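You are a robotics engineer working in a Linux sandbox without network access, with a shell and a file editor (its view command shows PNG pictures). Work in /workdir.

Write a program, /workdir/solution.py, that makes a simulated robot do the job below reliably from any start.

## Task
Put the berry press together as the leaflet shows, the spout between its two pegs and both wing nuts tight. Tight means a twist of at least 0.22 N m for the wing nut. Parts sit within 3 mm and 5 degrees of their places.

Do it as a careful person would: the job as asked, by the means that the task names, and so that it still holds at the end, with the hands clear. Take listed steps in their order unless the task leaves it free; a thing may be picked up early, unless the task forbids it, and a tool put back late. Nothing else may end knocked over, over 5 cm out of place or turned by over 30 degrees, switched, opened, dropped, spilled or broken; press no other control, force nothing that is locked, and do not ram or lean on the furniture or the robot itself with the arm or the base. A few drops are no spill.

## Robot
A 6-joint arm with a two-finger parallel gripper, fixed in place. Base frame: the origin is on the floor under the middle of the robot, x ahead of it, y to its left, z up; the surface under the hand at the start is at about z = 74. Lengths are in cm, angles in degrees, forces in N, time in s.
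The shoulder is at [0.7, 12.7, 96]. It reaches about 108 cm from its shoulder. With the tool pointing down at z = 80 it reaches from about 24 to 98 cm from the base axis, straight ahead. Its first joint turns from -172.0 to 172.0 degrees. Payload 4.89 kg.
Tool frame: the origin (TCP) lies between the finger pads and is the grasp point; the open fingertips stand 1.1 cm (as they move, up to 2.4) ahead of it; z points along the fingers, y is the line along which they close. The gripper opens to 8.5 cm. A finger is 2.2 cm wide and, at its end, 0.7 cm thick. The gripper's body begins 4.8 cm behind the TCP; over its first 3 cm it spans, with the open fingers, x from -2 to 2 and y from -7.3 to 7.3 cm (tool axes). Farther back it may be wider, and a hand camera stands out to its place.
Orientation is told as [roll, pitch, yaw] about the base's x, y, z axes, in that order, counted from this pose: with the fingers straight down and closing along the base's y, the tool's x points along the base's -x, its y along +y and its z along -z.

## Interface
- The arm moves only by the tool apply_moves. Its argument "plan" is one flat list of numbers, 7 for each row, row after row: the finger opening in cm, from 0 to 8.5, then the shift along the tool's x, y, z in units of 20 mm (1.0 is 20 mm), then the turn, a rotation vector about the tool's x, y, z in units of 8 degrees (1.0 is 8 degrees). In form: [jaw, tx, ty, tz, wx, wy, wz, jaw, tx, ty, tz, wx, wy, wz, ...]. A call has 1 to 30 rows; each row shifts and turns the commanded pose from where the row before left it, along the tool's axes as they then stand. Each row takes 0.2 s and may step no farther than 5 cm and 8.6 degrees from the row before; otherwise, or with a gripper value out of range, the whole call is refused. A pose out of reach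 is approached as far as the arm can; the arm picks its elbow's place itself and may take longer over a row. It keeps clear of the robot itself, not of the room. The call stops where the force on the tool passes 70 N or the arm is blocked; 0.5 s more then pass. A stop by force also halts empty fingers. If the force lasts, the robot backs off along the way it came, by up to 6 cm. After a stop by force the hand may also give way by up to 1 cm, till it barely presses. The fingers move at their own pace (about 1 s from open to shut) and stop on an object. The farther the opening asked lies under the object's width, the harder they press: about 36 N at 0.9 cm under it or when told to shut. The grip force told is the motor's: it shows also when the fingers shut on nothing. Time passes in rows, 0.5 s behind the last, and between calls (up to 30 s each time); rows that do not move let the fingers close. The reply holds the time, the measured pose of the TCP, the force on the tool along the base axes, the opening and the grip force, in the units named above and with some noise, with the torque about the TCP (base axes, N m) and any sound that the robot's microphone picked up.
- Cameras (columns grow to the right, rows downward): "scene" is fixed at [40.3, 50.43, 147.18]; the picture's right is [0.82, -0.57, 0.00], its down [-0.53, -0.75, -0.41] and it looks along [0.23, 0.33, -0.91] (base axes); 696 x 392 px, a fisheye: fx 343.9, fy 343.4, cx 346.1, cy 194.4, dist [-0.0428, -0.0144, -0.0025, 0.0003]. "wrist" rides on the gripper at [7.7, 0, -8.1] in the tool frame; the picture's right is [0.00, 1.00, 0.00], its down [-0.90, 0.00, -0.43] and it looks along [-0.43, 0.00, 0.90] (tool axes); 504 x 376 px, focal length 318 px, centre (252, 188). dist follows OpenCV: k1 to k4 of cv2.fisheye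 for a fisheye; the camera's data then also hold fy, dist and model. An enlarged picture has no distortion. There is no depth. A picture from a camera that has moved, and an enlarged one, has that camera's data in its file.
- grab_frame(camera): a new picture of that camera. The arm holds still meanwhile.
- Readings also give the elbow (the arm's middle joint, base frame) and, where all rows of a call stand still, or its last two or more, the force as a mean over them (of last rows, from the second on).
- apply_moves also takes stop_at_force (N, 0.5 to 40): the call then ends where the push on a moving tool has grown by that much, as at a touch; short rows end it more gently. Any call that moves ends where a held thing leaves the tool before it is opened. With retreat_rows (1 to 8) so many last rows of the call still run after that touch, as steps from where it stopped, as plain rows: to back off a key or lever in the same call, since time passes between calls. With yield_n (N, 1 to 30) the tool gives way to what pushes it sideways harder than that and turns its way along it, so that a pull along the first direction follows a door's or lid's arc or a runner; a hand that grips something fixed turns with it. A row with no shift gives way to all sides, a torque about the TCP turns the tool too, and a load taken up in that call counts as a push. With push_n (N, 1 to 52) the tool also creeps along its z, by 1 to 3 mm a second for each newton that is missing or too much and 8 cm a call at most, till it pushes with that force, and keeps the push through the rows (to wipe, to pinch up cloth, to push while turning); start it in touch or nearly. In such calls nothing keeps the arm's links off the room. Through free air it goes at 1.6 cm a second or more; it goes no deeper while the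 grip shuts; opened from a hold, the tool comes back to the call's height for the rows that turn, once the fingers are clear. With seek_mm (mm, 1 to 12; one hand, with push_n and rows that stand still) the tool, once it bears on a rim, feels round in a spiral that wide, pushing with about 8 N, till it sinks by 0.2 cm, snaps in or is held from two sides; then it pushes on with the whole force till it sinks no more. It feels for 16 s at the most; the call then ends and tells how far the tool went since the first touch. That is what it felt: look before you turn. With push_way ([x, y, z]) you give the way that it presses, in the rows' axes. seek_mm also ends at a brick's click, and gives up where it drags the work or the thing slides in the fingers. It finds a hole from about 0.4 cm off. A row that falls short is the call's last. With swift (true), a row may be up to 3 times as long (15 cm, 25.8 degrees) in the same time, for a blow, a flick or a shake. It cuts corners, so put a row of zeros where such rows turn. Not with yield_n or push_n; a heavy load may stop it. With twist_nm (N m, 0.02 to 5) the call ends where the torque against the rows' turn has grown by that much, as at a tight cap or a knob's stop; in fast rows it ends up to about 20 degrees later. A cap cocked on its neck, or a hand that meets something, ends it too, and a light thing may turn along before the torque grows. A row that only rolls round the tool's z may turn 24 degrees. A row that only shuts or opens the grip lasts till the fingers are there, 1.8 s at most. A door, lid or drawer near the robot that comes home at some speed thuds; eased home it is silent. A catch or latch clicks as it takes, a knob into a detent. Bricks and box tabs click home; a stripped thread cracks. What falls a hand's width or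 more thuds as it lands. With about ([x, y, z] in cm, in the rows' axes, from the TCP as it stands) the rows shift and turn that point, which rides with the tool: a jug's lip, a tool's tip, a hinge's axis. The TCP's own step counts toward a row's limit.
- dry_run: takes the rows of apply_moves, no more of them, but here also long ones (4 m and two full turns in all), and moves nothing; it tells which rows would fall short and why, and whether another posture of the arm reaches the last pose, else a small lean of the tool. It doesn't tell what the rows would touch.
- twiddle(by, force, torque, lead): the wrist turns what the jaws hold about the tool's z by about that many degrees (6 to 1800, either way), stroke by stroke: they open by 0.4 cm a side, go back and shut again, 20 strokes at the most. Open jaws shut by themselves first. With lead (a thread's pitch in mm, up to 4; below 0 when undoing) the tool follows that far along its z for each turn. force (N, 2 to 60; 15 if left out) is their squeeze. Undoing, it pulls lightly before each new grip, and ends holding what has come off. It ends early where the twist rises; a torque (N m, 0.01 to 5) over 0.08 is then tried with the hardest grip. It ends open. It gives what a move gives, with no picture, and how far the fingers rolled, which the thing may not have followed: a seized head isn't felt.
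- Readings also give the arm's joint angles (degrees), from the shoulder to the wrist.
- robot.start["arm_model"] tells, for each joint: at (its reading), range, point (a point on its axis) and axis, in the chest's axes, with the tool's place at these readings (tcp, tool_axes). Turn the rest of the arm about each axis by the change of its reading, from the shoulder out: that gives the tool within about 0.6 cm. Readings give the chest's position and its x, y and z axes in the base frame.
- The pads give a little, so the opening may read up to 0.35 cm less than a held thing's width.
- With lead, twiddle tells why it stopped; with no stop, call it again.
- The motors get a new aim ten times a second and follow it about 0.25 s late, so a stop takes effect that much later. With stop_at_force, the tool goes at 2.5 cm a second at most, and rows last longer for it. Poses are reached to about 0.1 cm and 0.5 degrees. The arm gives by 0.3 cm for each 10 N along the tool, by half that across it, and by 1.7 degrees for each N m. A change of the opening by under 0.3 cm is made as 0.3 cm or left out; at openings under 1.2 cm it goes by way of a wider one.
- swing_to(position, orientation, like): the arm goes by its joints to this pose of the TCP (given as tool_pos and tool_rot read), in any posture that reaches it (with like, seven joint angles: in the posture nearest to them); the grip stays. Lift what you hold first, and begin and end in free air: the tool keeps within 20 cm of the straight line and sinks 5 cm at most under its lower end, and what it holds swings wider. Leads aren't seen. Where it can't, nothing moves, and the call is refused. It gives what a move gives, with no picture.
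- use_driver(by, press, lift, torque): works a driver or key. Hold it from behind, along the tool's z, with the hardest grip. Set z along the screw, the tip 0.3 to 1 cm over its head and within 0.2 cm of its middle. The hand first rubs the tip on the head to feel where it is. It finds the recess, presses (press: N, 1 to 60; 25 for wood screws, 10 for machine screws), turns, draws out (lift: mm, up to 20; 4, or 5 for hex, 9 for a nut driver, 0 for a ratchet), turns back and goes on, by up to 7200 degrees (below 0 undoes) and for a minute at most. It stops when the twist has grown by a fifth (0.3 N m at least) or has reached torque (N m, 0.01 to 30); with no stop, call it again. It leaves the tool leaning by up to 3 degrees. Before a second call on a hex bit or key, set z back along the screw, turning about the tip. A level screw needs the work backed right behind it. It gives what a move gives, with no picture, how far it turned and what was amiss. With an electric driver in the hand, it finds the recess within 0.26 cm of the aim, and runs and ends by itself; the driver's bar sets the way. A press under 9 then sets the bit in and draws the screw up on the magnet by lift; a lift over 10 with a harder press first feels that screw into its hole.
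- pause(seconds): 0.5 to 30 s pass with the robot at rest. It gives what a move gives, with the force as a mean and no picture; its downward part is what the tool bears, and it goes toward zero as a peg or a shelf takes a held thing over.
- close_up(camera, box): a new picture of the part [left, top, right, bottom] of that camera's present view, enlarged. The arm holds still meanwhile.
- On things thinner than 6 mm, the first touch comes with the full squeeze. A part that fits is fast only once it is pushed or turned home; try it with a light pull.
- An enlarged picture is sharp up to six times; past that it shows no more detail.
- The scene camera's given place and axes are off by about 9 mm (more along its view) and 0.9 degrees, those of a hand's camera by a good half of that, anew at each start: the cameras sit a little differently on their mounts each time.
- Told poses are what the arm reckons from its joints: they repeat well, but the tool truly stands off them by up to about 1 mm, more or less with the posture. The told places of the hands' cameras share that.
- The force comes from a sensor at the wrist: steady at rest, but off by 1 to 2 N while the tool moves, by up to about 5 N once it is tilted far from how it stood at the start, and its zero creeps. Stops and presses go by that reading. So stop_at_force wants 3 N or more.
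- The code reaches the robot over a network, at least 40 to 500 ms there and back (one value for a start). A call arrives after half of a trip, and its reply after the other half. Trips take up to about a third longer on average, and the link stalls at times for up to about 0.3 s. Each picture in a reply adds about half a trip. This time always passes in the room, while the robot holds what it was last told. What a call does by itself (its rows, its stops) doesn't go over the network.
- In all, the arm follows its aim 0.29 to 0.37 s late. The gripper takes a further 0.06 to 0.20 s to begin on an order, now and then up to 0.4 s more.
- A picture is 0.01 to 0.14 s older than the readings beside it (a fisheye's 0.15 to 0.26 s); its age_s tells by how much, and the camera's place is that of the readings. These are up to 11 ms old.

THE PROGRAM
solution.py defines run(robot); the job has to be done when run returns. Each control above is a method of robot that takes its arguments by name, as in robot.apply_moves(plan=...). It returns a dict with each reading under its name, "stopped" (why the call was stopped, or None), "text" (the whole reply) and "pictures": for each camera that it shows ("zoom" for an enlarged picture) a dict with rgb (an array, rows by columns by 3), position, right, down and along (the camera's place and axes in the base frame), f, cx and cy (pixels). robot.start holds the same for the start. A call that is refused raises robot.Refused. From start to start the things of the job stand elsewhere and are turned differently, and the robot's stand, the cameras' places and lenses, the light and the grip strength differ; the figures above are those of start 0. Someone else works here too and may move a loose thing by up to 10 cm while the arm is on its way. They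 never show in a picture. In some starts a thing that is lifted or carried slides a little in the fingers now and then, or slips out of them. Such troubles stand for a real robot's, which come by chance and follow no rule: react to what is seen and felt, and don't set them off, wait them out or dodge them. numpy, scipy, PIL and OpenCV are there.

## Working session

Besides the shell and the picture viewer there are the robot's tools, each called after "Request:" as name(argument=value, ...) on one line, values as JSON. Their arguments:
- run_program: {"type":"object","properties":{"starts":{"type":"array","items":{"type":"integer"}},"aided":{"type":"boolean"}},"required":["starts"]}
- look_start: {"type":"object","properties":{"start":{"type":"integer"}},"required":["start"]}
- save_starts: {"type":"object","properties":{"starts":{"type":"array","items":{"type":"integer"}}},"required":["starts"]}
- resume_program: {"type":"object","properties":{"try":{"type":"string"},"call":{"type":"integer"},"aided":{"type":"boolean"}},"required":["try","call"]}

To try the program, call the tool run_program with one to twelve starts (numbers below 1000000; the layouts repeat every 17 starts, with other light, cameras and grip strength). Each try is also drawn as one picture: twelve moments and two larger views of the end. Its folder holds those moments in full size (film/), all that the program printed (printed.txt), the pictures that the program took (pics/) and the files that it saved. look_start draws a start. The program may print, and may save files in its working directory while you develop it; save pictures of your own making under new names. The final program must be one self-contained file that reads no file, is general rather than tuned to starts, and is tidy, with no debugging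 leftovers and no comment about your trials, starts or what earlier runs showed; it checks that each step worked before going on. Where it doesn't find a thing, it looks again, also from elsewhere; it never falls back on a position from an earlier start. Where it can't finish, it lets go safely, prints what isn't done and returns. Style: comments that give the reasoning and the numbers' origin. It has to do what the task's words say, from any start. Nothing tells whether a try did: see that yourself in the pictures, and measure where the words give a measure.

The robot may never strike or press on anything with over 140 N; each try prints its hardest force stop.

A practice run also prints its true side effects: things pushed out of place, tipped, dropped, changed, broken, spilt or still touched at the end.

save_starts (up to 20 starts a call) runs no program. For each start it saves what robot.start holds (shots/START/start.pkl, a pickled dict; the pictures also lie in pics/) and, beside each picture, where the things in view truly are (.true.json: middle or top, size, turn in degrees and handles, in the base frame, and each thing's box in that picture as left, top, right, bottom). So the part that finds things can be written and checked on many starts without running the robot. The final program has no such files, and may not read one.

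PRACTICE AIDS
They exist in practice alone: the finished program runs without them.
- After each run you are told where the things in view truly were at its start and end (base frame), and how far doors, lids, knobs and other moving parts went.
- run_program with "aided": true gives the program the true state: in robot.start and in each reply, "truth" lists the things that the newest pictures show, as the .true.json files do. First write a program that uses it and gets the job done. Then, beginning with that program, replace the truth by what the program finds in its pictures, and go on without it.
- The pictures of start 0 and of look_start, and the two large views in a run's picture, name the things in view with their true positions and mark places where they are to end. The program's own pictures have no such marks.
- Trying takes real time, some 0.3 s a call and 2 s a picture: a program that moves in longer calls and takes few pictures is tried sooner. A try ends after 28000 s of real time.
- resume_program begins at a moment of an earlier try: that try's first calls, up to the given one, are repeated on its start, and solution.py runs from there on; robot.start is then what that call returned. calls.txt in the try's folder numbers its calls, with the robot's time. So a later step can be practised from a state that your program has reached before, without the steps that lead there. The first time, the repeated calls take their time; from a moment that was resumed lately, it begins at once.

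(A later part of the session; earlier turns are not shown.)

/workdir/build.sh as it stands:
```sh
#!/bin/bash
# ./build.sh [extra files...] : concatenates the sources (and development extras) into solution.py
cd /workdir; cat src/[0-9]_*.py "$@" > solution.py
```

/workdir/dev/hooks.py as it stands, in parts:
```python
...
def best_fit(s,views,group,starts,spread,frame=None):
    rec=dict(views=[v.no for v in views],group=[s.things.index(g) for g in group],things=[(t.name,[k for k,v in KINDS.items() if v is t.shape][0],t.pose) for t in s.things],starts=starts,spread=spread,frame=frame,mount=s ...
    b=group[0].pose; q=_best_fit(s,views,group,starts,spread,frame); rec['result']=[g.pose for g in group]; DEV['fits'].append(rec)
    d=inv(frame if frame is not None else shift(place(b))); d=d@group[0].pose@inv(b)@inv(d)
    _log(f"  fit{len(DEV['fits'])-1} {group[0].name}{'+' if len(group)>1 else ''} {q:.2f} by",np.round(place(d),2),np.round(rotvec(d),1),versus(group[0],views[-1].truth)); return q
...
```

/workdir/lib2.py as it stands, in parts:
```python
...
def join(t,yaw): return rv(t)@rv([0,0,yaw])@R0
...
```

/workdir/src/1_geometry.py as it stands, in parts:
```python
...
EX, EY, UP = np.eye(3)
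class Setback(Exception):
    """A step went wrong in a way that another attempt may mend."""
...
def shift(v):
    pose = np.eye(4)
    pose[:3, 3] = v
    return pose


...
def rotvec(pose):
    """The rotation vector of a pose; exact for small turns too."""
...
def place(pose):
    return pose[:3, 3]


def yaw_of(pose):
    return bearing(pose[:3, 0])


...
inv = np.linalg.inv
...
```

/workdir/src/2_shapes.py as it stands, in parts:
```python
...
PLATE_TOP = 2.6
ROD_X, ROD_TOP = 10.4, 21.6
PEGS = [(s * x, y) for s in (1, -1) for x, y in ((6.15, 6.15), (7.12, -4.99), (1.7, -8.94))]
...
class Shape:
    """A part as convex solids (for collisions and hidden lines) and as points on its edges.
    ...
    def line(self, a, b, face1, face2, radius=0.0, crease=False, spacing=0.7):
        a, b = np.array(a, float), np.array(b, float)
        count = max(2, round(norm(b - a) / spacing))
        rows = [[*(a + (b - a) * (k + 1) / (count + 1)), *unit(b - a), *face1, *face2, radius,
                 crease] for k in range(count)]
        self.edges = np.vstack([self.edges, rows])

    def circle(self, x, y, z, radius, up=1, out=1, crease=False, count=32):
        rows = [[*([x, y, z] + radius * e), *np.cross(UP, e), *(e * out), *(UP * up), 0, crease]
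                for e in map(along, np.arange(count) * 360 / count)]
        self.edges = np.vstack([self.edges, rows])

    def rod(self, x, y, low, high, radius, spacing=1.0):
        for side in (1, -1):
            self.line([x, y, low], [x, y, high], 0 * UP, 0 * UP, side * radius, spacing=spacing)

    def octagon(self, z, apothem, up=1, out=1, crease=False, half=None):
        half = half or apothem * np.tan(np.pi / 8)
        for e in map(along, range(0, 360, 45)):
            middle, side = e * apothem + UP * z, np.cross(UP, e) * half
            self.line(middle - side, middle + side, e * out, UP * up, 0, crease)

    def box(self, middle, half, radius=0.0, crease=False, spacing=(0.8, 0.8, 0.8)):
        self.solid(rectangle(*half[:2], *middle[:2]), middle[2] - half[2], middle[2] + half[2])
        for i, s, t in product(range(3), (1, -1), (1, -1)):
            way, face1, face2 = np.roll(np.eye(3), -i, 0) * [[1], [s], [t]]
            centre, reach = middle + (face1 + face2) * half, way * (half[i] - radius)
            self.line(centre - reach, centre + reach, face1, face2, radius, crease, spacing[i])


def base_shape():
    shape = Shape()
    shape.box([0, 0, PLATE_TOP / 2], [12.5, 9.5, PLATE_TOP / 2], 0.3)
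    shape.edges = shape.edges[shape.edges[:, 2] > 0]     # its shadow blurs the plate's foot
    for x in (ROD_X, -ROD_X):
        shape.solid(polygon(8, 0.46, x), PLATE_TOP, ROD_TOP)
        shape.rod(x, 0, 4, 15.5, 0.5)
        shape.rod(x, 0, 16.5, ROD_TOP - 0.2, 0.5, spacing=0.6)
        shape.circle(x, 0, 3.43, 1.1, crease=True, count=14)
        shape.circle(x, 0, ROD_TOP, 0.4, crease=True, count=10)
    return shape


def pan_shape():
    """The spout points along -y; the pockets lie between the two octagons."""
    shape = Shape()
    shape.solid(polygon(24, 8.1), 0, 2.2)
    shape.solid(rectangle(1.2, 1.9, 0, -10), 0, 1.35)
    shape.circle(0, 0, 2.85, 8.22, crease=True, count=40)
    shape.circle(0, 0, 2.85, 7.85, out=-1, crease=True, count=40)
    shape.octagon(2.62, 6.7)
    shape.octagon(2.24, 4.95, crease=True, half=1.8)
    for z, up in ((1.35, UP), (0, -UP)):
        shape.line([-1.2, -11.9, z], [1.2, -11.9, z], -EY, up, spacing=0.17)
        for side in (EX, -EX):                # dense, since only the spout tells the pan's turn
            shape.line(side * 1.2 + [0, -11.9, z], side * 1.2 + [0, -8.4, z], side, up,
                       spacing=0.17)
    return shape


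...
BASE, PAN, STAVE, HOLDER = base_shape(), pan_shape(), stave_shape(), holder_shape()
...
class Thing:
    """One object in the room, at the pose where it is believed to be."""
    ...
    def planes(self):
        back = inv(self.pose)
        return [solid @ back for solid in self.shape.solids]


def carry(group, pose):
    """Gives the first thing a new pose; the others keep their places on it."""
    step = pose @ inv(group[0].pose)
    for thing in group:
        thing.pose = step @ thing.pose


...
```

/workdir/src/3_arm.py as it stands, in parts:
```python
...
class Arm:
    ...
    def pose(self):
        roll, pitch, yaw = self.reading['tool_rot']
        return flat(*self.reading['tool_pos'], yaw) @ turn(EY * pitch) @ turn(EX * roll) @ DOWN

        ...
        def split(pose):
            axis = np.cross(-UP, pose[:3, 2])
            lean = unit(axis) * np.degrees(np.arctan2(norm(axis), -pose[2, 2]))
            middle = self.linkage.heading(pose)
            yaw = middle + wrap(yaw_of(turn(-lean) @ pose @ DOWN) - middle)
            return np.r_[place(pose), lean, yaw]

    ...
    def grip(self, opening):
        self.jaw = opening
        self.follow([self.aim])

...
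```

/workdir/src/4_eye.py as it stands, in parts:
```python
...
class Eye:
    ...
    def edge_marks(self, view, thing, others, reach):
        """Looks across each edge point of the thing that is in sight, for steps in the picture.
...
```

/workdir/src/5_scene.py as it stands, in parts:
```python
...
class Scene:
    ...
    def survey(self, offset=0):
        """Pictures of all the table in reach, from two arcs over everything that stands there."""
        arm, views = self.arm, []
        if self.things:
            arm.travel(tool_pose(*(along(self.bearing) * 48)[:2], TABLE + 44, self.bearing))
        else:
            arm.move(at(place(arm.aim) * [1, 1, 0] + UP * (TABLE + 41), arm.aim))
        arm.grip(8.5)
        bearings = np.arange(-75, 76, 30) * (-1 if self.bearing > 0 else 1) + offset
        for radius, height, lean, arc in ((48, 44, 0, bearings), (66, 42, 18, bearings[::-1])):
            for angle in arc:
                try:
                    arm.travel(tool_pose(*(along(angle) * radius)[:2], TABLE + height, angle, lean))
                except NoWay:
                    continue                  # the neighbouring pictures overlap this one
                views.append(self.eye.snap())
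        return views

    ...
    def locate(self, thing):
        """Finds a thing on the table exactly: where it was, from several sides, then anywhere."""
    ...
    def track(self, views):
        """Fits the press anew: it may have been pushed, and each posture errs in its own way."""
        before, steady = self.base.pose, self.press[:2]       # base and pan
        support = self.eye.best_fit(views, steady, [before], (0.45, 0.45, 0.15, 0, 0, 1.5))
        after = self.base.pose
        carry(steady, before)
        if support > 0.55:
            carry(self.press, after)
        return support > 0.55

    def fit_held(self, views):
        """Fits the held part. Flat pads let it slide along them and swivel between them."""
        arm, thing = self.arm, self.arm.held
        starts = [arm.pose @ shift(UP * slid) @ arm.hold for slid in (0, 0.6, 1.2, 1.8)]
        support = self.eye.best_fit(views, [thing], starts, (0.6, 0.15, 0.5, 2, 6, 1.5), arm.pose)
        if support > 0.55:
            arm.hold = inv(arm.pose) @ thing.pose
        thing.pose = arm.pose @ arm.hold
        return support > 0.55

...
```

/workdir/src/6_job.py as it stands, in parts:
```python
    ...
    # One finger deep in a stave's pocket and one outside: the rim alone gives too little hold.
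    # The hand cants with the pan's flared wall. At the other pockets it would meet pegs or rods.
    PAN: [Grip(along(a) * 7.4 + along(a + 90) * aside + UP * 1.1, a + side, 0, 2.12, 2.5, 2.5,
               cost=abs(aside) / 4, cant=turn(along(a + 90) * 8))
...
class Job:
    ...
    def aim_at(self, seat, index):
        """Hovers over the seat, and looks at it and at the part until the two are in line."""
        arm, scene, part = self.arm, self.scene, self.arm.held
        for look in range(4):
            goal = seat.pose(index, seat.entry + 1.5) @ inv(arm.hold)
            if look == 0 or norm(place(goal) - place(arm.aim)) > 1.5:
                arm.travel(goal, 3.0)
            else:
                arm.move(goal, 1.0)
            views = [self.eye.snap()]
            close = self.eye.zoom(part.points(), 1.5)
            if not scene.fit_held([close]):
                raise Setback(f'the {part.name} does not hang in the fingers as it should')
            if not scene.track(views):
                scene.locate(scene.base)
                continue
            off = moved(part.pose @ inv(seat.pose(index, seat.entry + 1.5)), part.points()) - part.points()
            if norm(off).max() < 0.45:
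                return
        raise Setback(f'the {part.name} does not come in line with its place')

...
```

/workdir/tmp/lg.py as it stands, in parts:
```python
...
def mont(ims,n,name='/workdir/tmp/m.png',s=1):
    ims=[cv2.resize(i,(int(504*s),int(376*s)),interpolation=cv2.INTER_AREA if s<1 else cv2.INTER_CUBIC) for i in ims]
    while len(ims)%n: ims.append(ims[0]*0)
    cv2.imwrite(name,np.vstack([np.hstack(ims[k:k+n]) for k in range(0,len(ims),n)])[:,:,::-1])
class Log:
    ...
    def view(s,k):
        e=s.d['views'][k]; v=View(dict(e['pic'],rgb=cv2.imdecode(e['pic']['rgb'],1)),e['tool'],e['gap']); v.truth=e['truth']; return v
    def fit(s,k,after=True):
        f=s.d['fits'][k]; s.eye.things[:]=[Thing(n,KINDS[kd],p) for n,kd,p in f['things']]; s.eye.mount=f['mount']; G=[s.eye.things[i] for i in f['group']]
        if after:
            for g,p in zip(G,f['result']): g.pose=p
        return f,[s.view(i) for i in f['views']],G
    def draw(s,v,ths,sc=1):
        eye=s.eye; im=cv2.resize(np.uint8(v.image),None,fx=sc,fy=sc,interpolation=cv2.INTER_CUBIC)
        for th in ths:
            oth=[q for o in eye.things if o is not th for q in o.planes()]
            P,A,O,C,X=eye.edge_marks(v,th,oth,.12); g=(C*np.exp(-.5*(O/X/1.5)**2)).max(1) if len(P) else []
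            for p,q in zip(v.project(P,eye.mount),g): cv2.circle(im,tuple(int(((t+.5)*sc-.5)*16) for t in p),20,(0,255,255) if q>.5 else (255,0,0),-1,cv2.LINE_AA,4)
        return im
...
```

View /workdir/tmp/m.png

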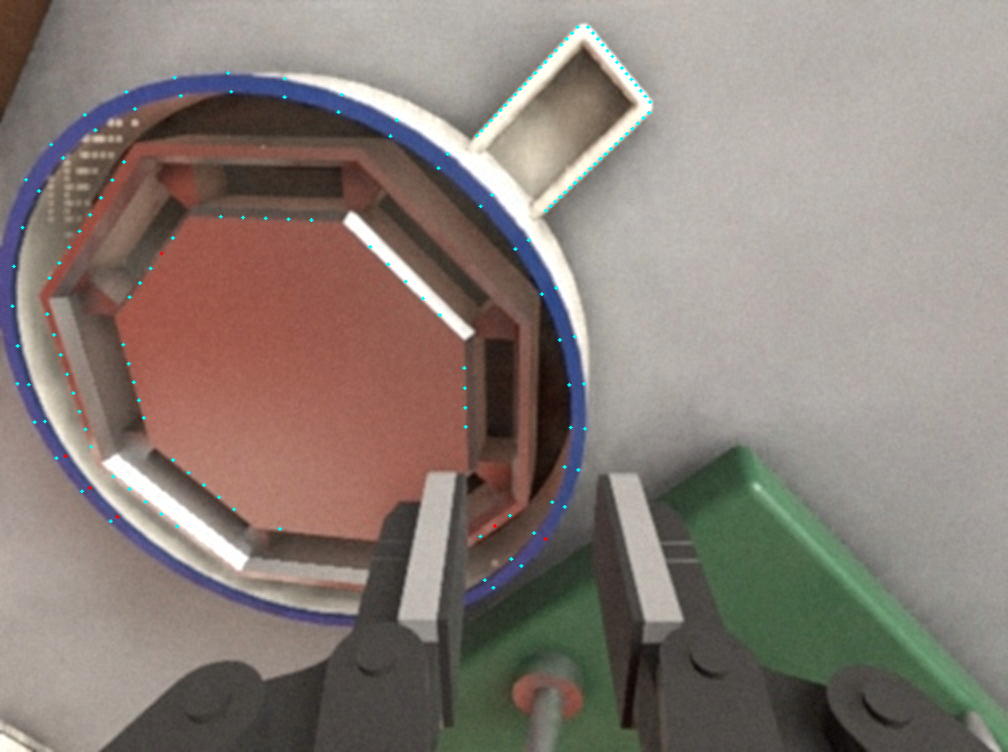

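```bash
cd /workdir && python3 - <<'E'
def sub(f,a,b):
    s=open(f).read(); assert s.count(a)==1,(f,a,s.count(a)); open(f,'w').write(s.replace(a,b))
sub('src/2_shapes.py','''    shape.circle(0, 0, 2.85, 8.22, crease=True, count=40)
    shape.circle(0, 0, 2.85, 7.85, out=-1, crease=True, count=40)
    shape.octagon(2.62, 6.7)
    shape.octagon(2.24, 4.95, crease=True, half=1.8)
    for z, up in ((1.35, UP), (0, -UP)):
        shape.line([-1.2, -11.9, z], [1.2, -11.9, z], -EY, up, spacing=0.17)
        for side in (EX, -EX):                # dense, since only the spout tells the pan's turn
            shape.line(side * 1.2 + [0, -11.9, z], side * 1.2 + [0, -8.4, z], side, up,
                       spacing=0.17)
    return shape
''','''    shape.circle(0, 0, 2.85, 8.22, crease=True, count=72)
    shape.circle(0, 0, 2.85, 7.85, out=-1, crease=True, count=72)
    shape.octagon(2.62, 6.7)
    shape.octagon(2.24, 4.95, crease=True, half=1.8)
    for half, z, up, out in ((1.2, 1.35, UP, 1), (1.2, 0, -UP, 1), (0.9, 1.35, UP, -1)):
        end = np.array([0, -10.7 - half, z])  # dense, since only the spout tells the pan's turn
        shape.line(end - half * EX, end + half * EX, -EY * out, up, 0, z > 0, spacing=0.17)
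        for side in (EX, -EX):
            shape.line(end + half * side, [0, -8.4, z] + half * side, side * out, up, 0, z > 0,
                       spacing=0.17)
    return shape
''')
sub('src/2_shapes.py','''        shape.circle(x, 0, ROD_TOP, 0.4, crease=True, count=10)
    return shape
''','''        shape.circle(x, 0, ROD_TOP, 0.4, crease=True, count=10)
    for x, y in PEGS:
        shape.rod(x, y, PLATE_TOP, 3.7, 0.4, spacing=0.3)
    return shape
''')
E
cat > tmp/t_held.py <<'E'
exec(open('/workdir/tmp/lg.py').read().split("if __name__")[0])
L=Log('044_start1'); I=[]
f,V,G=L.fit(10,False); th=G[0]; T=f['frame']; p0=f['starts'][0]
for dz in (0,.6,1.2):
    th.pose=T@shift(UP*dz)@inv(T)@p0; q=L.eye.fit(V,G,(0.6, 0.15, 0.5, 2, 6, 1.5),T); d=inv(T)@th.pose@inv(p0)@T
    print(f'{q:.2f} {place(d)} {rotvec(d)}'); I.append(L.draw(V[0],G,1.4))
th.pose=p0; B=L.eye.things[0]; I.append(L.draw(V[0],[B],1.4))
mont(I,2,s=1.4)
E
python3 tmp/t_held.py
```

```text
0.68 [-0.04  0.05  0.04] [-0.15 -1.85  0.66]
0.65 [-0.15  0.06  0.5 ] [-0.4   0.78  0.69]
0.57 [-0.14  0.    1.1 ] [-0.04  0.7   0.33]
```

View /workdir/tmp/m.png

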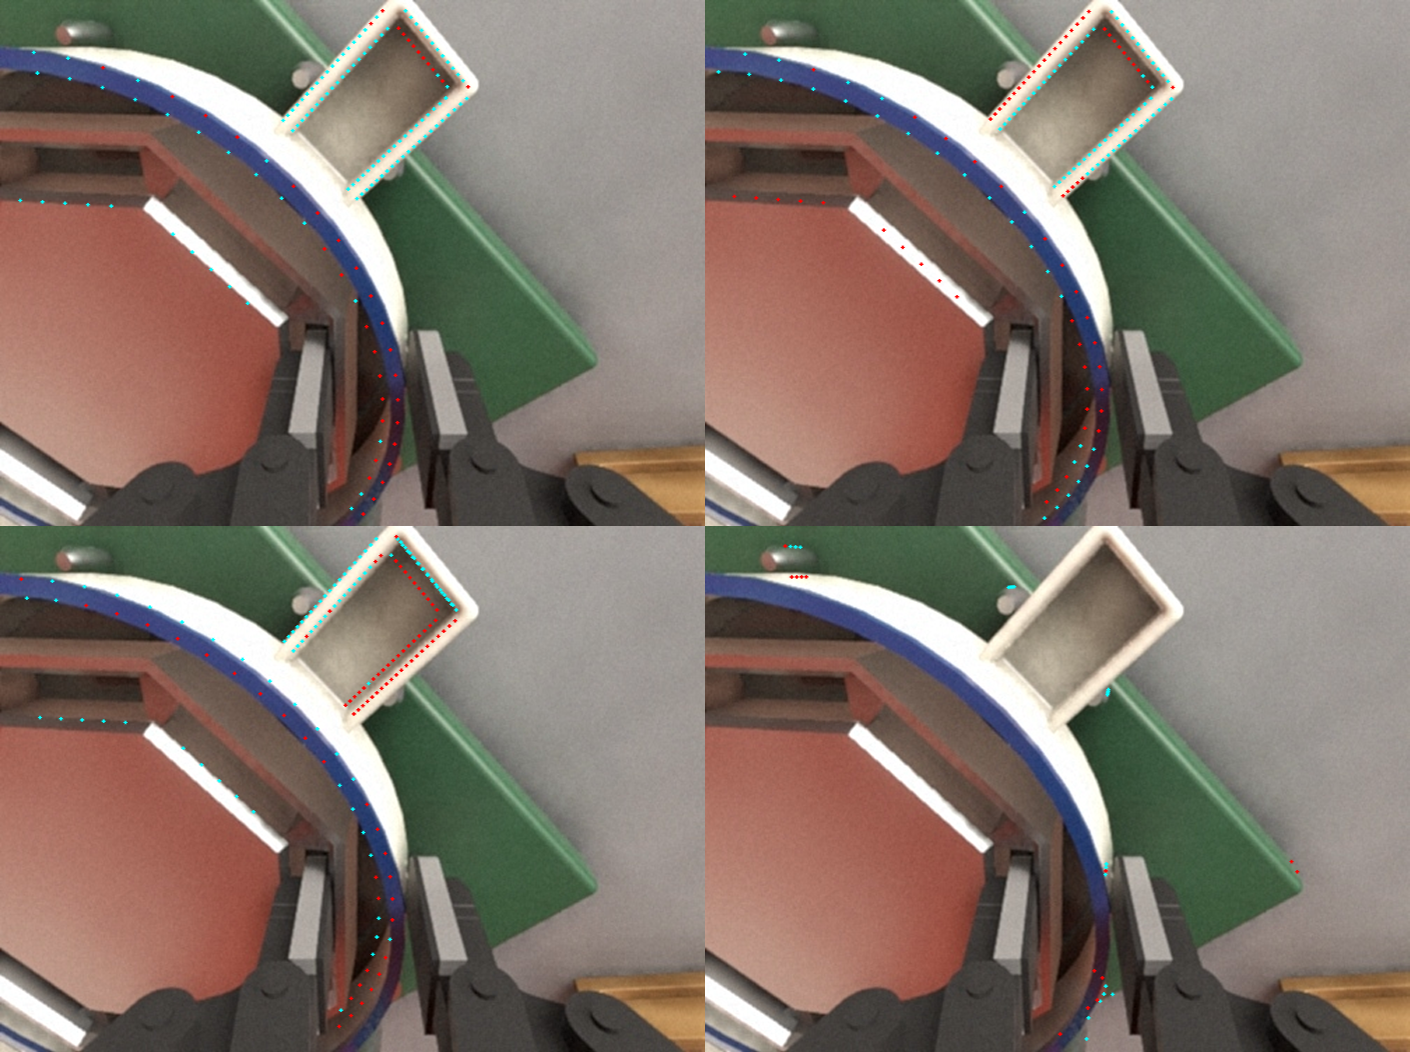

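```bash
cd /workdir && cat > tmp/t_dim.py <<'E'
exec(open('/workdir/tmp/lg.py').read().split("if __name__")[0])
def probe(L,V,B,make,tag,w=.4):
    sh=Shape(); sh.solids=B.shape.solids; make(sh); th=Thing('x',sh,B.pose); out=[]
    for v in V:
        P,A,O,C,X=L.eye.edge_marks(v,th,[q for o in L.eye.things if o is not B for q in o.planes()],w)
        if len(P):
            g=np.arange(-w,w,.02); h=(C[...,None]*np.exp(-.5*((O[...,None]-g)/.05)**2)).max(1).mean(0); pk=[i for i in range(1,len(g)-1) if h[i]>h[i-1] and h[i]>=h[i+1] and h[i]>.3]
            out.append(f"{len(P)}:"+','.join(f'{g[i]:.2f}/{h[i]:.2f}' for i in pk))
    print(tag,'  '.join(out))
def low(s):
    s.box([0, 0, PLATE_TOP / 2], [12.5, 9.5, PLATE_TOP / 2], 0.3); s.solids.pop(); s.edges=s.edges[s.edges[:,2]==0]
def top(s):
    s.box([0, 0, PLATE_TOP / 2], [12.5, 9.5, PLATE_TOP / 2], 0.3); s.solids.pop(); s.edges=s.edges[s.edges[:,2]==PLATE_TOP]
def pegs(s):
    for x, y in PEGS: s.rod(x, y, PLATE_TOP, 3.7, 0.4, spacing=0.3)
for run in ('044_start0','044_start1'):
    L=Log(run); f,V,G=L.fit(0); V=[L.view(k) for k in range(12,18)]; B=L.eye.things[0]
    probe(L,V,B,low,'low'); probe(L,V,B,top,'top'); probe(L,V,B,pegs,'pegs')
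E
python3 tmp/t_dim.py
```

```text
low 22:-0.12/0.87  21:-0.22/0.99,0.00/0.99  33:-0.26/0.68,-0.16/0.75
top 69:-0.02/0.84  99:-0.22/0.73,0.00/0.79  67:-0.22/0.77,0.00/0.59  102:-0.22/0.72,0.00/0.95  48:0.00/0.91  104:-0.24/0.63,0.00/0.79
pegs 48:-0.04/0.51  16:-0.20/0.38,-0.02/0.70,0.20/0.44  48:0.00/0.90  16:-0.22/0.34,0.00/0.40,0.20/0.46  48:-0.22/0.35,0.02/0.59  14:-0.20/0.49,0.02/0.62,0.22/0.46
low 20:  24:-0.36/0.98,-0.04/0.96,0.32/0.36  18:-0.30/0.99,-0.02/0.45
top 69:-0.02/0.70  104:-0.26/0.64,0.00/0.60  71:-0.22/0.69,0.02/0.63  100:-0.24/0.55,-0.02/0.53  65:-0.02/0.60  102:-0.28/0.59,-0.02/0.69
pegs 48:-0.04/0.33,0.26/0.45  24:-0.08/0.49,0.20/0.45  48:-0.02/0.78  24:-0.06/0.36  48:-0.28/0.41,0.00/0.39  24:-0.24/0.48,0.00/0.59,0.22/0.47
```

```bash
cd /workdir && python3 - <<'E'
def sub(f,a,b):
    s=open(f).read(); assert s.count(a)==1,(f,a,s.count(a)); open(f,'w').write(s.replace(a,b))
sub('src/2_shapes.py','''    shape.edges = shape.edges[shape.edges[:, 2] > 0]     # its shadow blurs the plate's foot
''','')
sub('src/5_scene.py','''        arm.grip(8.5)
        bearings''','''        arm.grip(8.5)                         # the hand is empty, and wide fingers hide least
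        bearings''')
sub('src/5_scene.py','''        starts = [arm.pose @ shift(UP * slid) @ arm.hold for slid in (0, 0.6, 1.2, 1.8)]
        support = self.eye.best_fit(views, [thing], starts, (0.6, 0.15, 0.5, 2, 6, 1.5), arm.pose)
''','''        starts = [arm.pose @ shift(UP * slid) @ arm.hold for slid in (0, 0.6, 1.2, 1.8)]
        support = self.eye.best_fit(views, [thing], starts, (0.6, 0.35, 0.5, 3, 6, 1.5), arm.pose)
''')
sub('src/5_scene.py','''            carry(self.press, after)
        return support > 0.55
''','''            carry(self.press, after)
        return support > 0.4
''')
sub('src/6_job.py','''            if not scene.track(views):
                scene.locate(scene.base)
                continue
''','''            if not scene.track(views):
                raise Setback('the press is not where it was')
''')
sub('src/6_job.py','''    # The hand cants with the pan's flared wall. At the other pockets it would meet pegs or rods.
''','''    # Canted, the fingers bear where the pan's weight presses. Elsewhere they'd meet pegs or rods.
''')
E
./build.sh dev/hooks.py
```

```text
(no output)
```

Request:
run_program(starts=[1,2], aided=true)

```text
start 1: the program ran to its end; ended at 447 s after 289 calls; force stops 0; side effects: none; picture: runs/045_start1/film.png
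truly, at the start (base frame, cm): juice pan middle [56.1, -51.0, 75.4], turned -91.0 degrees; press stave middle [54.8, 9.1, 80.3], turned -31.0 degrees; press stave middle [52.3, 4.8, 80.3], turned -31.0 degrees; press stave middle [49.7, 0.5, 80.3], turned -31.0 degrees; press stave middle [47.2, -3.8, 80.3], turned -31.0 degrees; press stave middle [60.7, 5.7, 80.3], turned -31.0 degrees; press stave middle [58.1, 1.4, 80.3], turned -31.0 degrees; press stave middle [55.6, -2.9, 80.3], turned -31.0 degrees; press stave middle [53.0, -7.2, 80.3], turned -31.0 degrees; basket hoop middle [82.9, -2.0, 75.1], turned -20.0 degrees; press ram middle [83.8, 15.7, 80.0], turned 17.0 degrees; press beam middle [60.8, -63.8, 75.1], turned 2.0 degrees; wing nut middle [52.1, -75.9, 75.2], turned 32.0 degrees; stave holder middle [53.9, 1.0, 75.4], turned -121.0 degrees
truly, at the end (base frame, cm): juice pan middle [57.7, -28.4, 78.0], turned -90.0 degrees; press stave middle [53.8, -28.4, 82.5], turned 90.0 degrees; press stave middle [55.5, -24.4, 82.5], turned 44.0 degrees; press stave middle [63.5, -32.5, 82.5], turned -135.0 degrees; press stave middle [59.5, -22.8, 82.5], turned -1.0 degrees; press stave middle [55.4, -32.4, 82.5], turned -45.0 degrees; press stave middle [63.6, -24.5, 82.5], turned -45.0 degrees; press stave middle [65.2, -28.6, 82.5], turned -90.0 degrees; press stave middle [59.5, -34.2, 82.5], turned 180.0 degrees; basket hoop middle [82.9, -2.0, 75.1], turned -20.0 degrees; press ram middle [83.8, 15.7, 80.0], turned 17.0 degrees; press beam middle [60.8, -63.8, 75.1], turned 2.0 degrees; wing nut middle [52.1, -75.9, 75.2], turned 32.0 degrees; stave holder middle [53.9, 0.9, 75.4], turned -121.0 degrees; berry press base middle [59.5, -28.5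, 84.8], turned -90.0 degrees
 [ 0.1  1.1 -0. ] err(0.10,-0.10,0.05 w-0.2 t1.1/1)
[261 424s v50]   fit38 base+ 0.83 by [ 0.02 -0.05  0.03] [0. 0. 0.] err(0.03,-0.05,0.07 w-0.1 t0.0/0)
[261 424s v50]   load [0.3, -0.3, -0.1] 31.9 1.0
[266 428s v50]    > stopped in row 11: the force on the tool changed by as much as was asked; the commanded pose now lies on the row's line, as far along as the tool got [53.77, -28.52, 88.11] [0.4, -0.8, 1.2] 0.0 1.0
[268 435s v50] ==== STEP 10 fit_hoop
[268 435s v50] locate hoop
[273 442s v52]   fit39 hoop 0.84 by [-0.35  0.03  0.  ] [  0.    0.  -10.7] err(-0.03,-0.07,0.05 w0.3 t0.0/0)
[273 442s v52] choose hoop
Setback: there is no way to hold the hoop.
[273 442s v52] recover
[275 442s v52] AROUND [('hoop', 82.9, -2.0, 75.1, -20.0, 0)]
[275 442s v52] locate hoop
[279 444s v54]   fit40 hoop 0.82 by [-0.35 -0.    0.  ] [  0.    0.  -10.7] err(-0.03,-0.07,0.05 w0.3 t0.0/0)
[279 444s v54] choose hoop
Setback: there is no way to hold the hoop.
[279 444s v54] recover
[281 444s v54] AROUND [('hoop', 82.9, -2.0, 75.1, -20.0, 0)]
[281 444s v54] locate hoop
[283 444s v56]   fit41 hoop 0.82 by [-0.35 -0.    0.  ] [  0.    0.  -10.7] err(-0.03,-0.07,0.05 w0.3 t0.0/0)
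[283 444s v56] choose hoop
Setback: there is no way to hold the hoop.
[283 444s v56] recover
[285 444s v56] AROUND [('hoop', 82.9, -2.0, 75.1, -20.0, 0)]
[285 444s v56] locate hoop
[287 444s v58]   fit42 hoop 0.82 by [-0.35  0.    0.  ] [  0.    0.  -10.7] err(-0.04,-0.07,0.05 w0.3 t0.0/0)
[287 444s v58] choose hoop
Setback: there is no way to hold the hoop.
CRASH in run
    try: _run(_Robot(robot))
         ~~~~^^^^^^^^^^^^^^^
  File "solution.py", line 1436, in run
    Job(robot).run()
    ~~~~~~~~~~~~~~^^
  File "solution.py", line 1432, in run
    self.persist(*step)
    ~~~~~~~~~~~~^^^^^^^
  File "solution.py", line 1528, in persist
    return _persist(s,step,*a)
  File "solution.py", line 1413, in persist
    raise trouble
  File "solution.py", line 1409, in persist
    return step(*arguments)
  File "solution.py", line 1336, in fit_hoop
    self.mount(hoop, seat)
    ~~~~~~~~~~^^^^^^^^^^^^
  File "solution.py", line 1304, in mount
    raise Setback(f'there is no way to hold the {part.name}')
<run_path>.Setback: there is no way to hold the hoop

[287 444s v58] TRUE pan(-0.14,-0.03,-0.09 w0 t0) s0(-0.05,-0.03,-0.1 t0) s135(0.04,-0.01,-0.1 t0) s180(0.05,0.04,-0.1 t0) s225(0.08,-0.08,-0.1 t0) s270(0.03,-0.14,-0.1 t0) s315(-0.05,-0.19,-0.1 t0) s45(-0.10,0.01,-0.1 t0) s90(-0.03,-0.05,-0.1 t0)
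cpu 25s

start 2: the program ran to its end; ended at 504 s after 345 calls; force stops 0; side effects: none; picture: runs/045_start2/film.png
truly, at the start (base frame, cm): juice pan middle [76.6, 16.8, 75.4], turned -49.0 degrees; press stave middle [24.9, 46.5, 80.3], turned 15.0 degrees; press stave middle [26.2, 41.6, 80.3], turned 15.0 degrees; press stave middle [27.5, 36.8, 80.3], turned 15.0 degrees; press stave middle [28.8, 32.0, 80.3], turned 15.0 degrees; press stave middle [31.5, 48.2, 80.3], turned 15.0 degrees; press stave middle [32.8, 43.4, 80.3], turned 15.0 degrees; press stave middle [34.1, 38.6, 80.3], turned 15.0 degrees; press stave middle [35.4, 33.8, 80.3], turned 15.0 degrees; basket hoop middle [62.1, 60.0, 75.1], turned -135.0 degrees; press ram middle [43.5, 70.1, 80.0], turned 171.0 degrees; press beam middle [84.1, 3.6, 75.1], turned 46.0 degrees; wing nut middle [91.1, 0.0, 75.2], turned 153.0 degrees; wing nut middle [100.6, 6.0, 75.2], turned -133.0 degrees
truly, at the end (base frame, cm): juice pan middle [57.3, 31.3, 78.0], turned -44.0 degrees; press stave middle [54.7, 28.4, 82.5], turned 137.0 degrees; press stave middle [52.9, 32.5, 82.5], turned 91.0 degrees; press stave middle [64.2, 32.8, 82.5], turned -89.0 degrees; press stave middle [54.5, 36.5, 82.5], turned 46.0 degrees; press stave middle [58.7, 26.9, 82.5], turned 1.0 degrees; press stave middle [58.5, 38.3, 82.5], turned -179.0 degrees; press stave middle [62.5, 36.8, 82.5], turned -44.0 degrees; press stave middle [62.7, 28.7, 82.5], turned -134.0 degrees; basket hoop middle [62.1, 60.0, 75.1], turned -135.0 degrees; press ram middle [43.5, 70.1, 80.0], turned 171.0 degrees; press beam middle [84.1, 3.6, 75.1], turned 46.0 degrees; wing nut middle [91.1,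 0.0, 75.2], turned 153.0 degrees; wing nut middle [100.6, 6.0, 75.2], turned -133.0 degrees; berry press base middle [58.7, 32.5, 84.8], turned -45.0 degrees; leaflet middle [88.5, 42.0, 87.3], turned -40.0 degrees
 0.08 -0.05 -0.06] [-0.1 -0.3 -0. ] err(-0.06,0.08,0.05 w-0.4 t0.7/1)
[313 481s v67]   fit54 base+ 0.79 by [-0.02  0.01  0.03] [0.  0.  0.1] err(-0.18,0.14,0.06 w1.4 t0.0/0)
[313 481s v67]   load [0.1, 0.4, -0.5] 30.7 1.01
[318 486s v67]    > stopped in row 11: the force on the tool changed by as much as was asked; the commanded pose now lies on the row's line, as far along as the tool got [54.67, 28.34, 88.1] [0.9, 0.6, 0.2] 0.0 1.01
[320 492s v67] ==== STEP 10 fit_hoop
[320 492s v67] locate hoop
[325 498s v69]   fit55 hoop 0.84 by [ 0.   -0.13  0.  ] [  0.    0.  -35.9] err(-0.04,0.11,0.05 w0.1 t0.0/0)
[325 498s v69] choose hoop
Setback: there is no way to hold the hoop.
[325 498s v69] recover
[327 498s v69] AROUND [('hoop', 62.1, 60.0, 75.1, -135.0, 0)]
[327 498s v69] locate hoop
[331 500s v71]   fit56 hoop 0.88 by [ 0.02 -0.01  0.  ] [  0.   0. -36.] err(-0.02,0.10,0.05 w0.0 t0.0/0)
[331 500s v71] choose hoop
Setback: there is no way to hold the hoop.
[331 500s v71] recover
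[333 500s v71] AROUND [('hoop', 62.1, 60.0, 75.1, -135.0, 0)]
[333 500s v71] locate hoop
[337 502s v73]   fit57 hoop 0.87 by [0.01 0.01 0.  ] [  0.    0.  -35.9] err(-0.01,0.11,0.05 w0.1 t0.0/0)
[337 502s v73] choose hoop
Setback: there is no way to hold the hoop.
[337 502s v73] recover
[339 502s v73] AROUND [('hoop', 62.1, 60.0, 75.1, -135.0, 0)]
[339 502s v73] locate hoop
[343 504s v75]   fit58 hoop 0.87 by [-0.   -0.01  0.  ] [  0.    0.  -35.9] err(-0.02,0.10,0.05 w0.1 t0.0/0)
[343 504s v75] choose hoop
Setback: there is no way to hold the hoop.
CRASH in run
    try: _run(_Robot(robot))
         ~~~~^^^^^^^^^^^^^^^
  File "solution.py", line 1436, in run
    Job(robot).run()
    ~~~~~~~~~~~~~~^^
  File "solution.py", line 1432, in run
    self.persist(*step)
    ~~~~~~~~~~~~^^^^^^^
  File "solution.py", line 1528, in persist
    return _persist(s,step,*a)
  File "solution.py", line 1413, in persist
    raise trouble
  File "solution.py", line 1409, in persist
    return step(*arguments)
  File "solution.py", line 1336, in fit_hoop
    self.mount(hoop, seat)
    ~~~~~~~~~~^^^^^^^^^^^^
  File "solution.py", line 1304, in mount
    raise Setback(f'there is no way to hold the {part.name}')
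<run_path>.Setback: there is no way to hold the hoop

[343 504s v75] TRUE pan(-0.19,-0.03,-0.02 w-0 t0) s0(-0.18,0.01,0.0 t0) s135(0.10,0.06,0.0 t0) s180(0.10,0.00,0.0 t0) s225(0.10,-0.14,0.0 t0) s270(0.03,-0.07,0.0 t0) s315(-0.10,-0.13,0.0 t0) s45(-0.19,0.17,0.0 t0) s90(0.03,0.22,0.0 t0)
cpu 29s
```

```bash
cd /workdir && for s in 1 2; do grep -E "Setback|STEP|base\+|fit[0-9]+ base|short|pan" runs/045_start$s/printed.txt | cut -c1-140 | head -44; done
```

```text
[0 0s v-1] ==== STEP 0 discover
[57 81s v17]   fit0 pan 0.60 by [-0.67 -0.74  0.  ] [  0.   0. -91.] err(-0.02,-0.01,0.02 w0.0 t0.0/0)
[57 81s v17] ==== STEP 1 fit_pan
[57 81s v17] locate pan
[62 98s v19]   fit8 pan 0.83 by [-0.05  0.18  0.  ] [  0.    0.  -75.8] err(-0.02,0.01,0.02 w0.2 t0.0/0)
[62 98s v19] choose pan
[62 98s v19] take pan
[66 106s v20]   fit9 pan 0.84 by [ 0.02 -0.07  0.  ] [ 0.   0.  -0.3] err(-0.00,-0.05,0.02 w-0.1 t0.0/0)
[78 125s v22]   fit10 pan 0.87 by [ 0.02  0.22 -0.06] [ 0.5 -0.1  0.2] err(-0.02,-0.06,0.08 w-0.2 t0.5/1)
[78 125s v22]   fit11 base 0.63 by [ 0.06  0.05 -0.  ] [ 0.   0.  -0.1] err(0.01,-0.01,-0.00 w-0.1 t0.0/0)
[89 146s v24]   fit12 base+ 0.74 by [-0.01 -0.05  0.04] [0. 0. 0.] err(-0.00,-0.06,0.03 w-0.1 t0.0/0)
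[89 146s v24]   fit13 pan 0.77 by [ 0.   -0.    0.02] [-0.1 -0.2 -0. ] err(-0.00,-0.06,0.08 w-0.1 t0.2/0)
[89 146s v24] TRUE pan(-0.06,0.00,-0.05 w0 t0)
pan: 0.02 cm and 0.2 degrees from its place
[89 146s v24] ==== STEP 2 fit_stave 0
[109 182s v29]   fit17 base+ 0.82 by [0.05 0.03 0.04] [ 0.  0. -0.] err(0.05,-0.03,0.07 w-0.1 t0.0/0)
[116 192s v29] ==== STEP 3 fit_stave 180
[132 219s v32]   fit20 base+ 0.77 by [-0.02 -0.    0.02] [0.  0.  0.1] err(0.03,-0.03,0.10 w-0.1 t0.0/0)
[137 228s v32] ==== STEP 4 fit_stave 90
[152 252s v35]   fit23 base+ 0.81 by [0.   0.05 0.02] [ 0.  0. -0.] err(0.03,0.02,0.11 w-0.1 t0.0/0)
[159 262s v35] ==== STEP 5 fit_stave 45
[175 289s v38]   fit26 base+ 0.79 by [0.02 0.01 0.  ] [0.  0.  0.1] err(0.05,0.02,0.11 w-0.0 t0.0/0)
[182 300s v38] ==== STEP 6 fit_stave 135
[199 328s v41]   fit29 base+ 0.80 by [-0.04 -0.05 -0.06] [ 0.  0. -0.] err(0.01,-0.02,0.05 w-0.0 t0.0/0)
[205 337s v41] ==== STEP 7 fit_stave 225
[218 356s v44]   fit32 base+ 0.87 by [ 0.   -0.04 -0.01] [ 0.   0.  -0.2] err(0.01,-0.06,0.03 w-0.2 t0.0/0)
[222 365s v44] ==== STEP 8 fit_stave 315
[238 390s v47]   fit35 base+ 0.86 by [0.   0.07 0.  ] [0.  0.  0.1] err(0.01,0.00,0.04 w-0.1 t0.0/0)
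[245 400s v47] ==== STEP 9 fit_stave 270
[261 424s v50]   fit38 base+ 0.83 by [ 0.02 -0.05  0.03] [0. 0. 0.] err(0.03,-0.05,0.07 w-0.1 t0.0/0)
[268 435s v50] ==== STEP 10 fit_hoop
Setback: there is no way to hold the hoop.
Setback: there is no way to hold the hoop.
Setback: there is no way to hold the hoop.
Setback: there is no way to hold the hoop.
    raise Setback(f'there is no way to hold the {part.name}')
<run_path>.Setback: there is no way to hold the hoop
[287 444s v58] TRUE pan(-0.14,-0.03,-0.09 w0 t0) s0(-0.05,-0.03,-0.1 t0) s135(0.04,-0.01,-0.1 t0) s180(0.05,0.04,-0.1 t0) s225(0.08,-0.08,-0
[0 0s v-1] ==== STEP 0 discover
[57 82s v17]   fit0 pan 0.75 by [0.8  0.21 0.  ] [  0.    0.  -48.5] err(-0.05,0.17,0.02 w0.5 t0.0/0)
[57 82s v17] ==== STEP 1 fit_pan
[57 82s v17] locate pan
[62 98s v19]   fit8 pan 0.90 by [-0.09  0.03  0.  ] [  0.    0.  -33.7] err(-0.01,0.08,0.02 w0.3 t0.0/0)
[62 98s v19] choose pan
[62 98s v19] take pan
[66 108s v20]   fit9 pan 0.07 by [0.24 0.15 0.  ] [0. 0. 0.] err(-4.98,-3.67,0.02 w0.4 t0.0/0)
Setback: the pan is not where it was.
[68 108s v20] AROUND [('pan', 81.8, 20.7, 75.4, -49.0, 0)]
[68 108s v20] locate pan
[75 118s v22]   fit10 pan 0.88 by [-0.06  0.06  0.  ] [  0.    0.  -33.4] err(-0.02,0.13,0.02 w0.6 t0.0/0)
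[75 118s v22] choose pan
[75 118s v22] take pan
[79 124s v23]   fit11 pan 0.86 by [-0.01 -0.06  0.  ] [0.  0.  0.1] err(-0.03,0.07,0.02 w0.7 t0.0/0)
[91 143s v25]   fit12 pan 0.89 by [-0.02 -0.24 -0.09] [-0.3 -0.1 -0.3] err(0.00,-0.01,0.11 w-0.4 t0.2/0)
[91 143s v25]   fit13 base 0.65 by [ 0.08  0.29 -0.  ] [0. 0. 0.] err(0.00,0.44,-0.00 w0.1 t0.0/0)
[94 144s v27]   fit14 pan 0.88 by [-0.01 -0.02  0.03] [-0.3 -0.  -0. ] err(-0.03,-0.04,0.14 w0.2 t0.4/0)
[94 144s v27]   fit15 base 0.65 by [ 0.11 -0.19  0.01] [0.  0.  0.1] err(0.11,0.25,0.01 w0.2 t0.0/0)
the pan stopped 0.4 cm short; trying again
[105 155s v29]   fit16 pan 0.85 by [ 0.15 -0.06  0.13] [-0.7 -2.2 -0. ] err(0.01,-0.02,-0.35 w-1.0 t2.2/4)
[105 155s v29]   fit17 base 0.83 by [-0.09 -0.19 -0.  ] [ 0.   0.  -0.1] err(0.02,0.06,0.00 w0.1 t0.0/0)
[108 157s v31]   fit18 pan 0.86 by [-0.05 -0.05 -0.05] [-0.6  0.1 -0.1] err(0.03,-0.08,-0.30 w-0.9 t0.5/3)
[108 157s v31]   fit19 base 0.84 by [-0.09  0.03  0.01] [0.  0.  0.1] err(-0.07,0.10,0.01 w0.3 t0.0/0)
[122 176s v33]   fit20 base+ 0.67 by [-0.12  0.06 -0.01] [0. 0. 1.] err(-0.19,0.15,0.00 w1.3 t0.0/0)
[122 176s v33]   fit21 pan 0.80 by [-0.01 -0.    0.04] [0.5 0.1 0.1] err(-0.04,0.05,0.05 w0.4 t0.5/0)
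[122 176s v33] TRUE pan(-0.18,-0.03,-0.02 w-0 t0)
pan: 0.04 cm and 0.5 degrees from its place
[122 176s v33] ==== STEP 2 fit_stave 0
[143 213s v38]   fit25 base+ 0.72 by [-0.02  0.01  0.02] [ 0.   0.  -0.4] err(-0.21,0.16,0.02 w0.9 t0.0/0)
[146 214s v40]   fit27 base+ 0.72 by [0.07 0.04 0.01] [ 0.   0.  -0.4] err(-0.15,0.20,0.03 w0.4 t0.0/0)
[153 224s v40] ==== STEP 3 fit_stave 180
[168 250s v43]   fit30 base+ 0.76 by [ 0.13 -0.1  -0.03] [ 0.   0.  -0.2] err(-0.02,0.10,-0.00 w0.3 t0.0/0)
[171 252s v45]   fit32 base+ 0.72 by [-0.02  0.01  0.04] [0.  0.  0.8] err(-0.04,0.11,0.03 w1.0 t0.0/0)
[176 260s v45] ==== STEP 4 fit_stave 90
[190 282s v48]   fit35 base+ 0.80 by [-0.05 -0.    0.02] [0. 0. 0.] err(-0.09,0.11,0.05 w1.1 t0.0/0)
[193 284s v50]   fit37 base+ 0.84 by [-0.    0.01  0.01] [0.  0.  0.1] err(-0.09,0.12,0.06 w1.2 t0.0/0)
[196 285s v52]   fit39 base+ 0.81 by [ 0.01 -0.01  0.  ] [ 0.   0.  -0.1] err(-0.08,0.11,0.06 w1.1 t0.0/0)
[203 296s v52] ==== STEP 5 fit_stave 45
[222 324s v55]   fit42 base+ 0.83 by [ 0.01  0.03 -0.01] [ 0.   0.  -0.2] err(-0.07,0.14,0.05 w0.9 t0.0/0)
[229 335s v55] ==== STEP 6 fit_stave 135
[247 370s v58]   fit45 base+ 0.78 by [-0.06  0.    0.03] [0.  0.  0.3] err(-0.13,0.14,0.08 w1.2 t0.0/0)
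[254 380s v58] ==== STEP 7 fit_stave 225
[270 406s v61]   fit48 base+ 0.82 by [-0.02  0.02 -0.05] [0. 0. 0.] err(-0.15,0.16,0.04 w1.2 t0.0/0)
```

```bash
cd /workdir && cat > tmp/t_trk.py <<'E'
exec(open('/workdir/tmp/lg.py').read().split("if __name__")[0])
full=BASE.edges.copy()
for run in ('045_start2','045_start1'):
  L=Log(run); I=[]
  B0=L.d['fits'][0]['things'][0][2]
  for k,f in enumerate(L.d['fits']):
    if f['things'][f['group'][0]][0]!='base' or k>40: continue
    out=[]
    for low in (1,0):
      for sp in ((.45,.45,.15,0,0,1.5),(.12,.12,.1,0,0,.4)):
        BASE.edges=full if low else full[full[:,2]>0]
        f,V,G=L.fit(k,False); carry(G,B0); G=G[:1]; q=L.eye.fit(V,G,sp); d=inv(B0)@G[0].pose; n=sum(len(L.eye.edge_marks(v,G[0],[q for o in L.eye.things[1:] for q in o.planes()],.1)[0]) for v in V)
        out.append(f'{n:3d} {q:.2f} {d[0,3]:5.2f} {d[1,3]:5.2f} {yaw_of(d):4.1f}')
    print(k,' | '.join(out))
BASE.edges=full
L=Log('045_start2'); I=[]
for k in (13,20): f,V,G=L.fit(k); I+=[L.draw(v,G,1.3) for v in V]
mont(I,2,s=1.3)
E
python3 tmp/t_trk.py
```

```text
13  43 0.64 -0.14  0.26  0.1 |  43 0.63 -0.01  0.01  0.0 |  27 0.75  0.17  0.01  0.1 |  28 0.46 -0.01  0.02  0.0
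15  47 0.79  0.11 -0.03  0.3 |  45 0.74  0.03  0.01 -0.0 |  32 0.78  0.11 -0.06  0.1 |  31 0.62  0.01  0.03 -0.0
17  39 0.81  0.06 -0.02  0.2 |  40 0.79 -0.01  0.01  0.0 |  24 0.77  0.06 -0.05  0.2 |  25 0.65  0.01 -0.00 -0.0
19  36 0.83  0.03 -0.02  0.1 |  37 0.81  0.01 -0.01  0.0 |  22 0.72  0.05 -0.05  0.1 |  22 0.70  0.01 -0.02  0.0
20 343 0.76  0.07 -0.04 -0.0 | 343 0.76  0.06 -0.04 -0.0 | 325 0.78  0.07 -0.04 -0.0 | 325 0.78  0.06 -0.04 -0.0
25  99 0.72  0.01 -0.04  0.0 |  98 0.70  0.01 -0.02  0.0 |  98 0.72  0.01 -0.04  0.0 |  98 0.71  0.01 -0.03  0.0
27 118 0.79  0.00 -0.00  0.1 | 118 0.80 -0.00  0.00  0.0 | 118 0.79  0.00 -0.00  0.1 | 118 0.80 -0.00  0.00  0.0
30  81 0.81  0.13 -0.03 -0.0 |  85 0.78  0.10 -0.01 -0.0 |  81 0.81  0.13 -0.03 -0.0 |  85 0.78  0.10 -0.02  0.0
32  97 0.85  0.11 -0.00 -0.0 |  97 0.83  0.09  0.00 -0.0 |  97 0.85  0.11 -0.00 -0.0 |  97 0.83  0.09  0.00 -0.0
35  46 0.85  0.06  0.15  0.1 |  49 0.76  0.03 -0.01  0.0 |  48 0.78  0.05 -0.01  0.1 |  49 0.76  0.03 -0.01  0.0
37  47 0.79  0.03  0.01  0.2 |  44 0.77  0.03  0.00  0.0 |  47 0.79  0.03  0.01  0.2 |  44 0.77  0.03  0.00  0.0
39  48 0.81  0.06  0.00  0.1 |  48 0.78  0.04 -0.00  0.0 |  48 0.81  0.06  0.00  0.1 |  48 0.78  0.04 -0.00  0.0
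11  37 0.57 -0.03  0.05 -0.1 |  38 0.57 -0.00  0.02 -0.0 |  23 0.75 -0.01  0.00  0.1 |  23 0.74 -0.00 -0.00  0.0
12 337 0.71 -0.01  0.03 -0.1 | 336 0.71 -0.01  0.03 -0.1 | 317 0.74 -0.01  0.03 -0.1 | 316 0.74 -0.01  0.02 -0.0
17  93 0.89 -0.03  0.05  0.0 |  93 0.89 -0.02  0.04  0.0 |  93 0.89 -0.03  0.05  0.0 |  93 0.89 -0.02  0.04  0.0
20  93 0.85 -0.04  0.04  0.0 |  93 0.84 -0.03  0.03  0.0 |  93 0.85 -0.04  0.04  0.0 |  93 0.84 -0.03  0.03  0.0
23  50 0.79 -0.06  0.10  0.3 |  50 0.67 -0.02  0.06  0.0 |  50 0.79 -0.06  0.10  0.3 |  50 0.67 -0.02  0.06  0.0
26  72 0.77 -0.05  0.09  0.2 |  72 0.75 -0.04  0.07  0.1 |  72 0.77 -0.05  0.09  0.2 |  72 0.75 -0.04  0.07  0.1
29 115 0.74 -0.02  0.04  0.0 | 114 0.73 -0.02  0.03 -0.0 | 115 0.74 -0.02  0.04  0.0 | 114 0.73 -0.02  0.03 -0.0
32  56 0.85  0.03  0.07 -0.1 |  56 0.82  0.02  0.05 -0.1 |  56 0.85  0.03  0.07 -0.1 |  56 0.82  0.02  0.05 -0.1
35  53 0.81 -0.06  0.09  0.3 |  54 0.69 -0.04  0.01  0.0 |  39 0.92 -0.05  0.02  0.0 |  38 0.91 -0.04  0.01 -0.0
38  41 0.76 -0.01  0.08  0.2 |  41 0.71 -0.01  0.07  0.1 |  41 0.76 -0.01  0.08  0.2 |  41 0.71 -0.01  0.07  0.1
```

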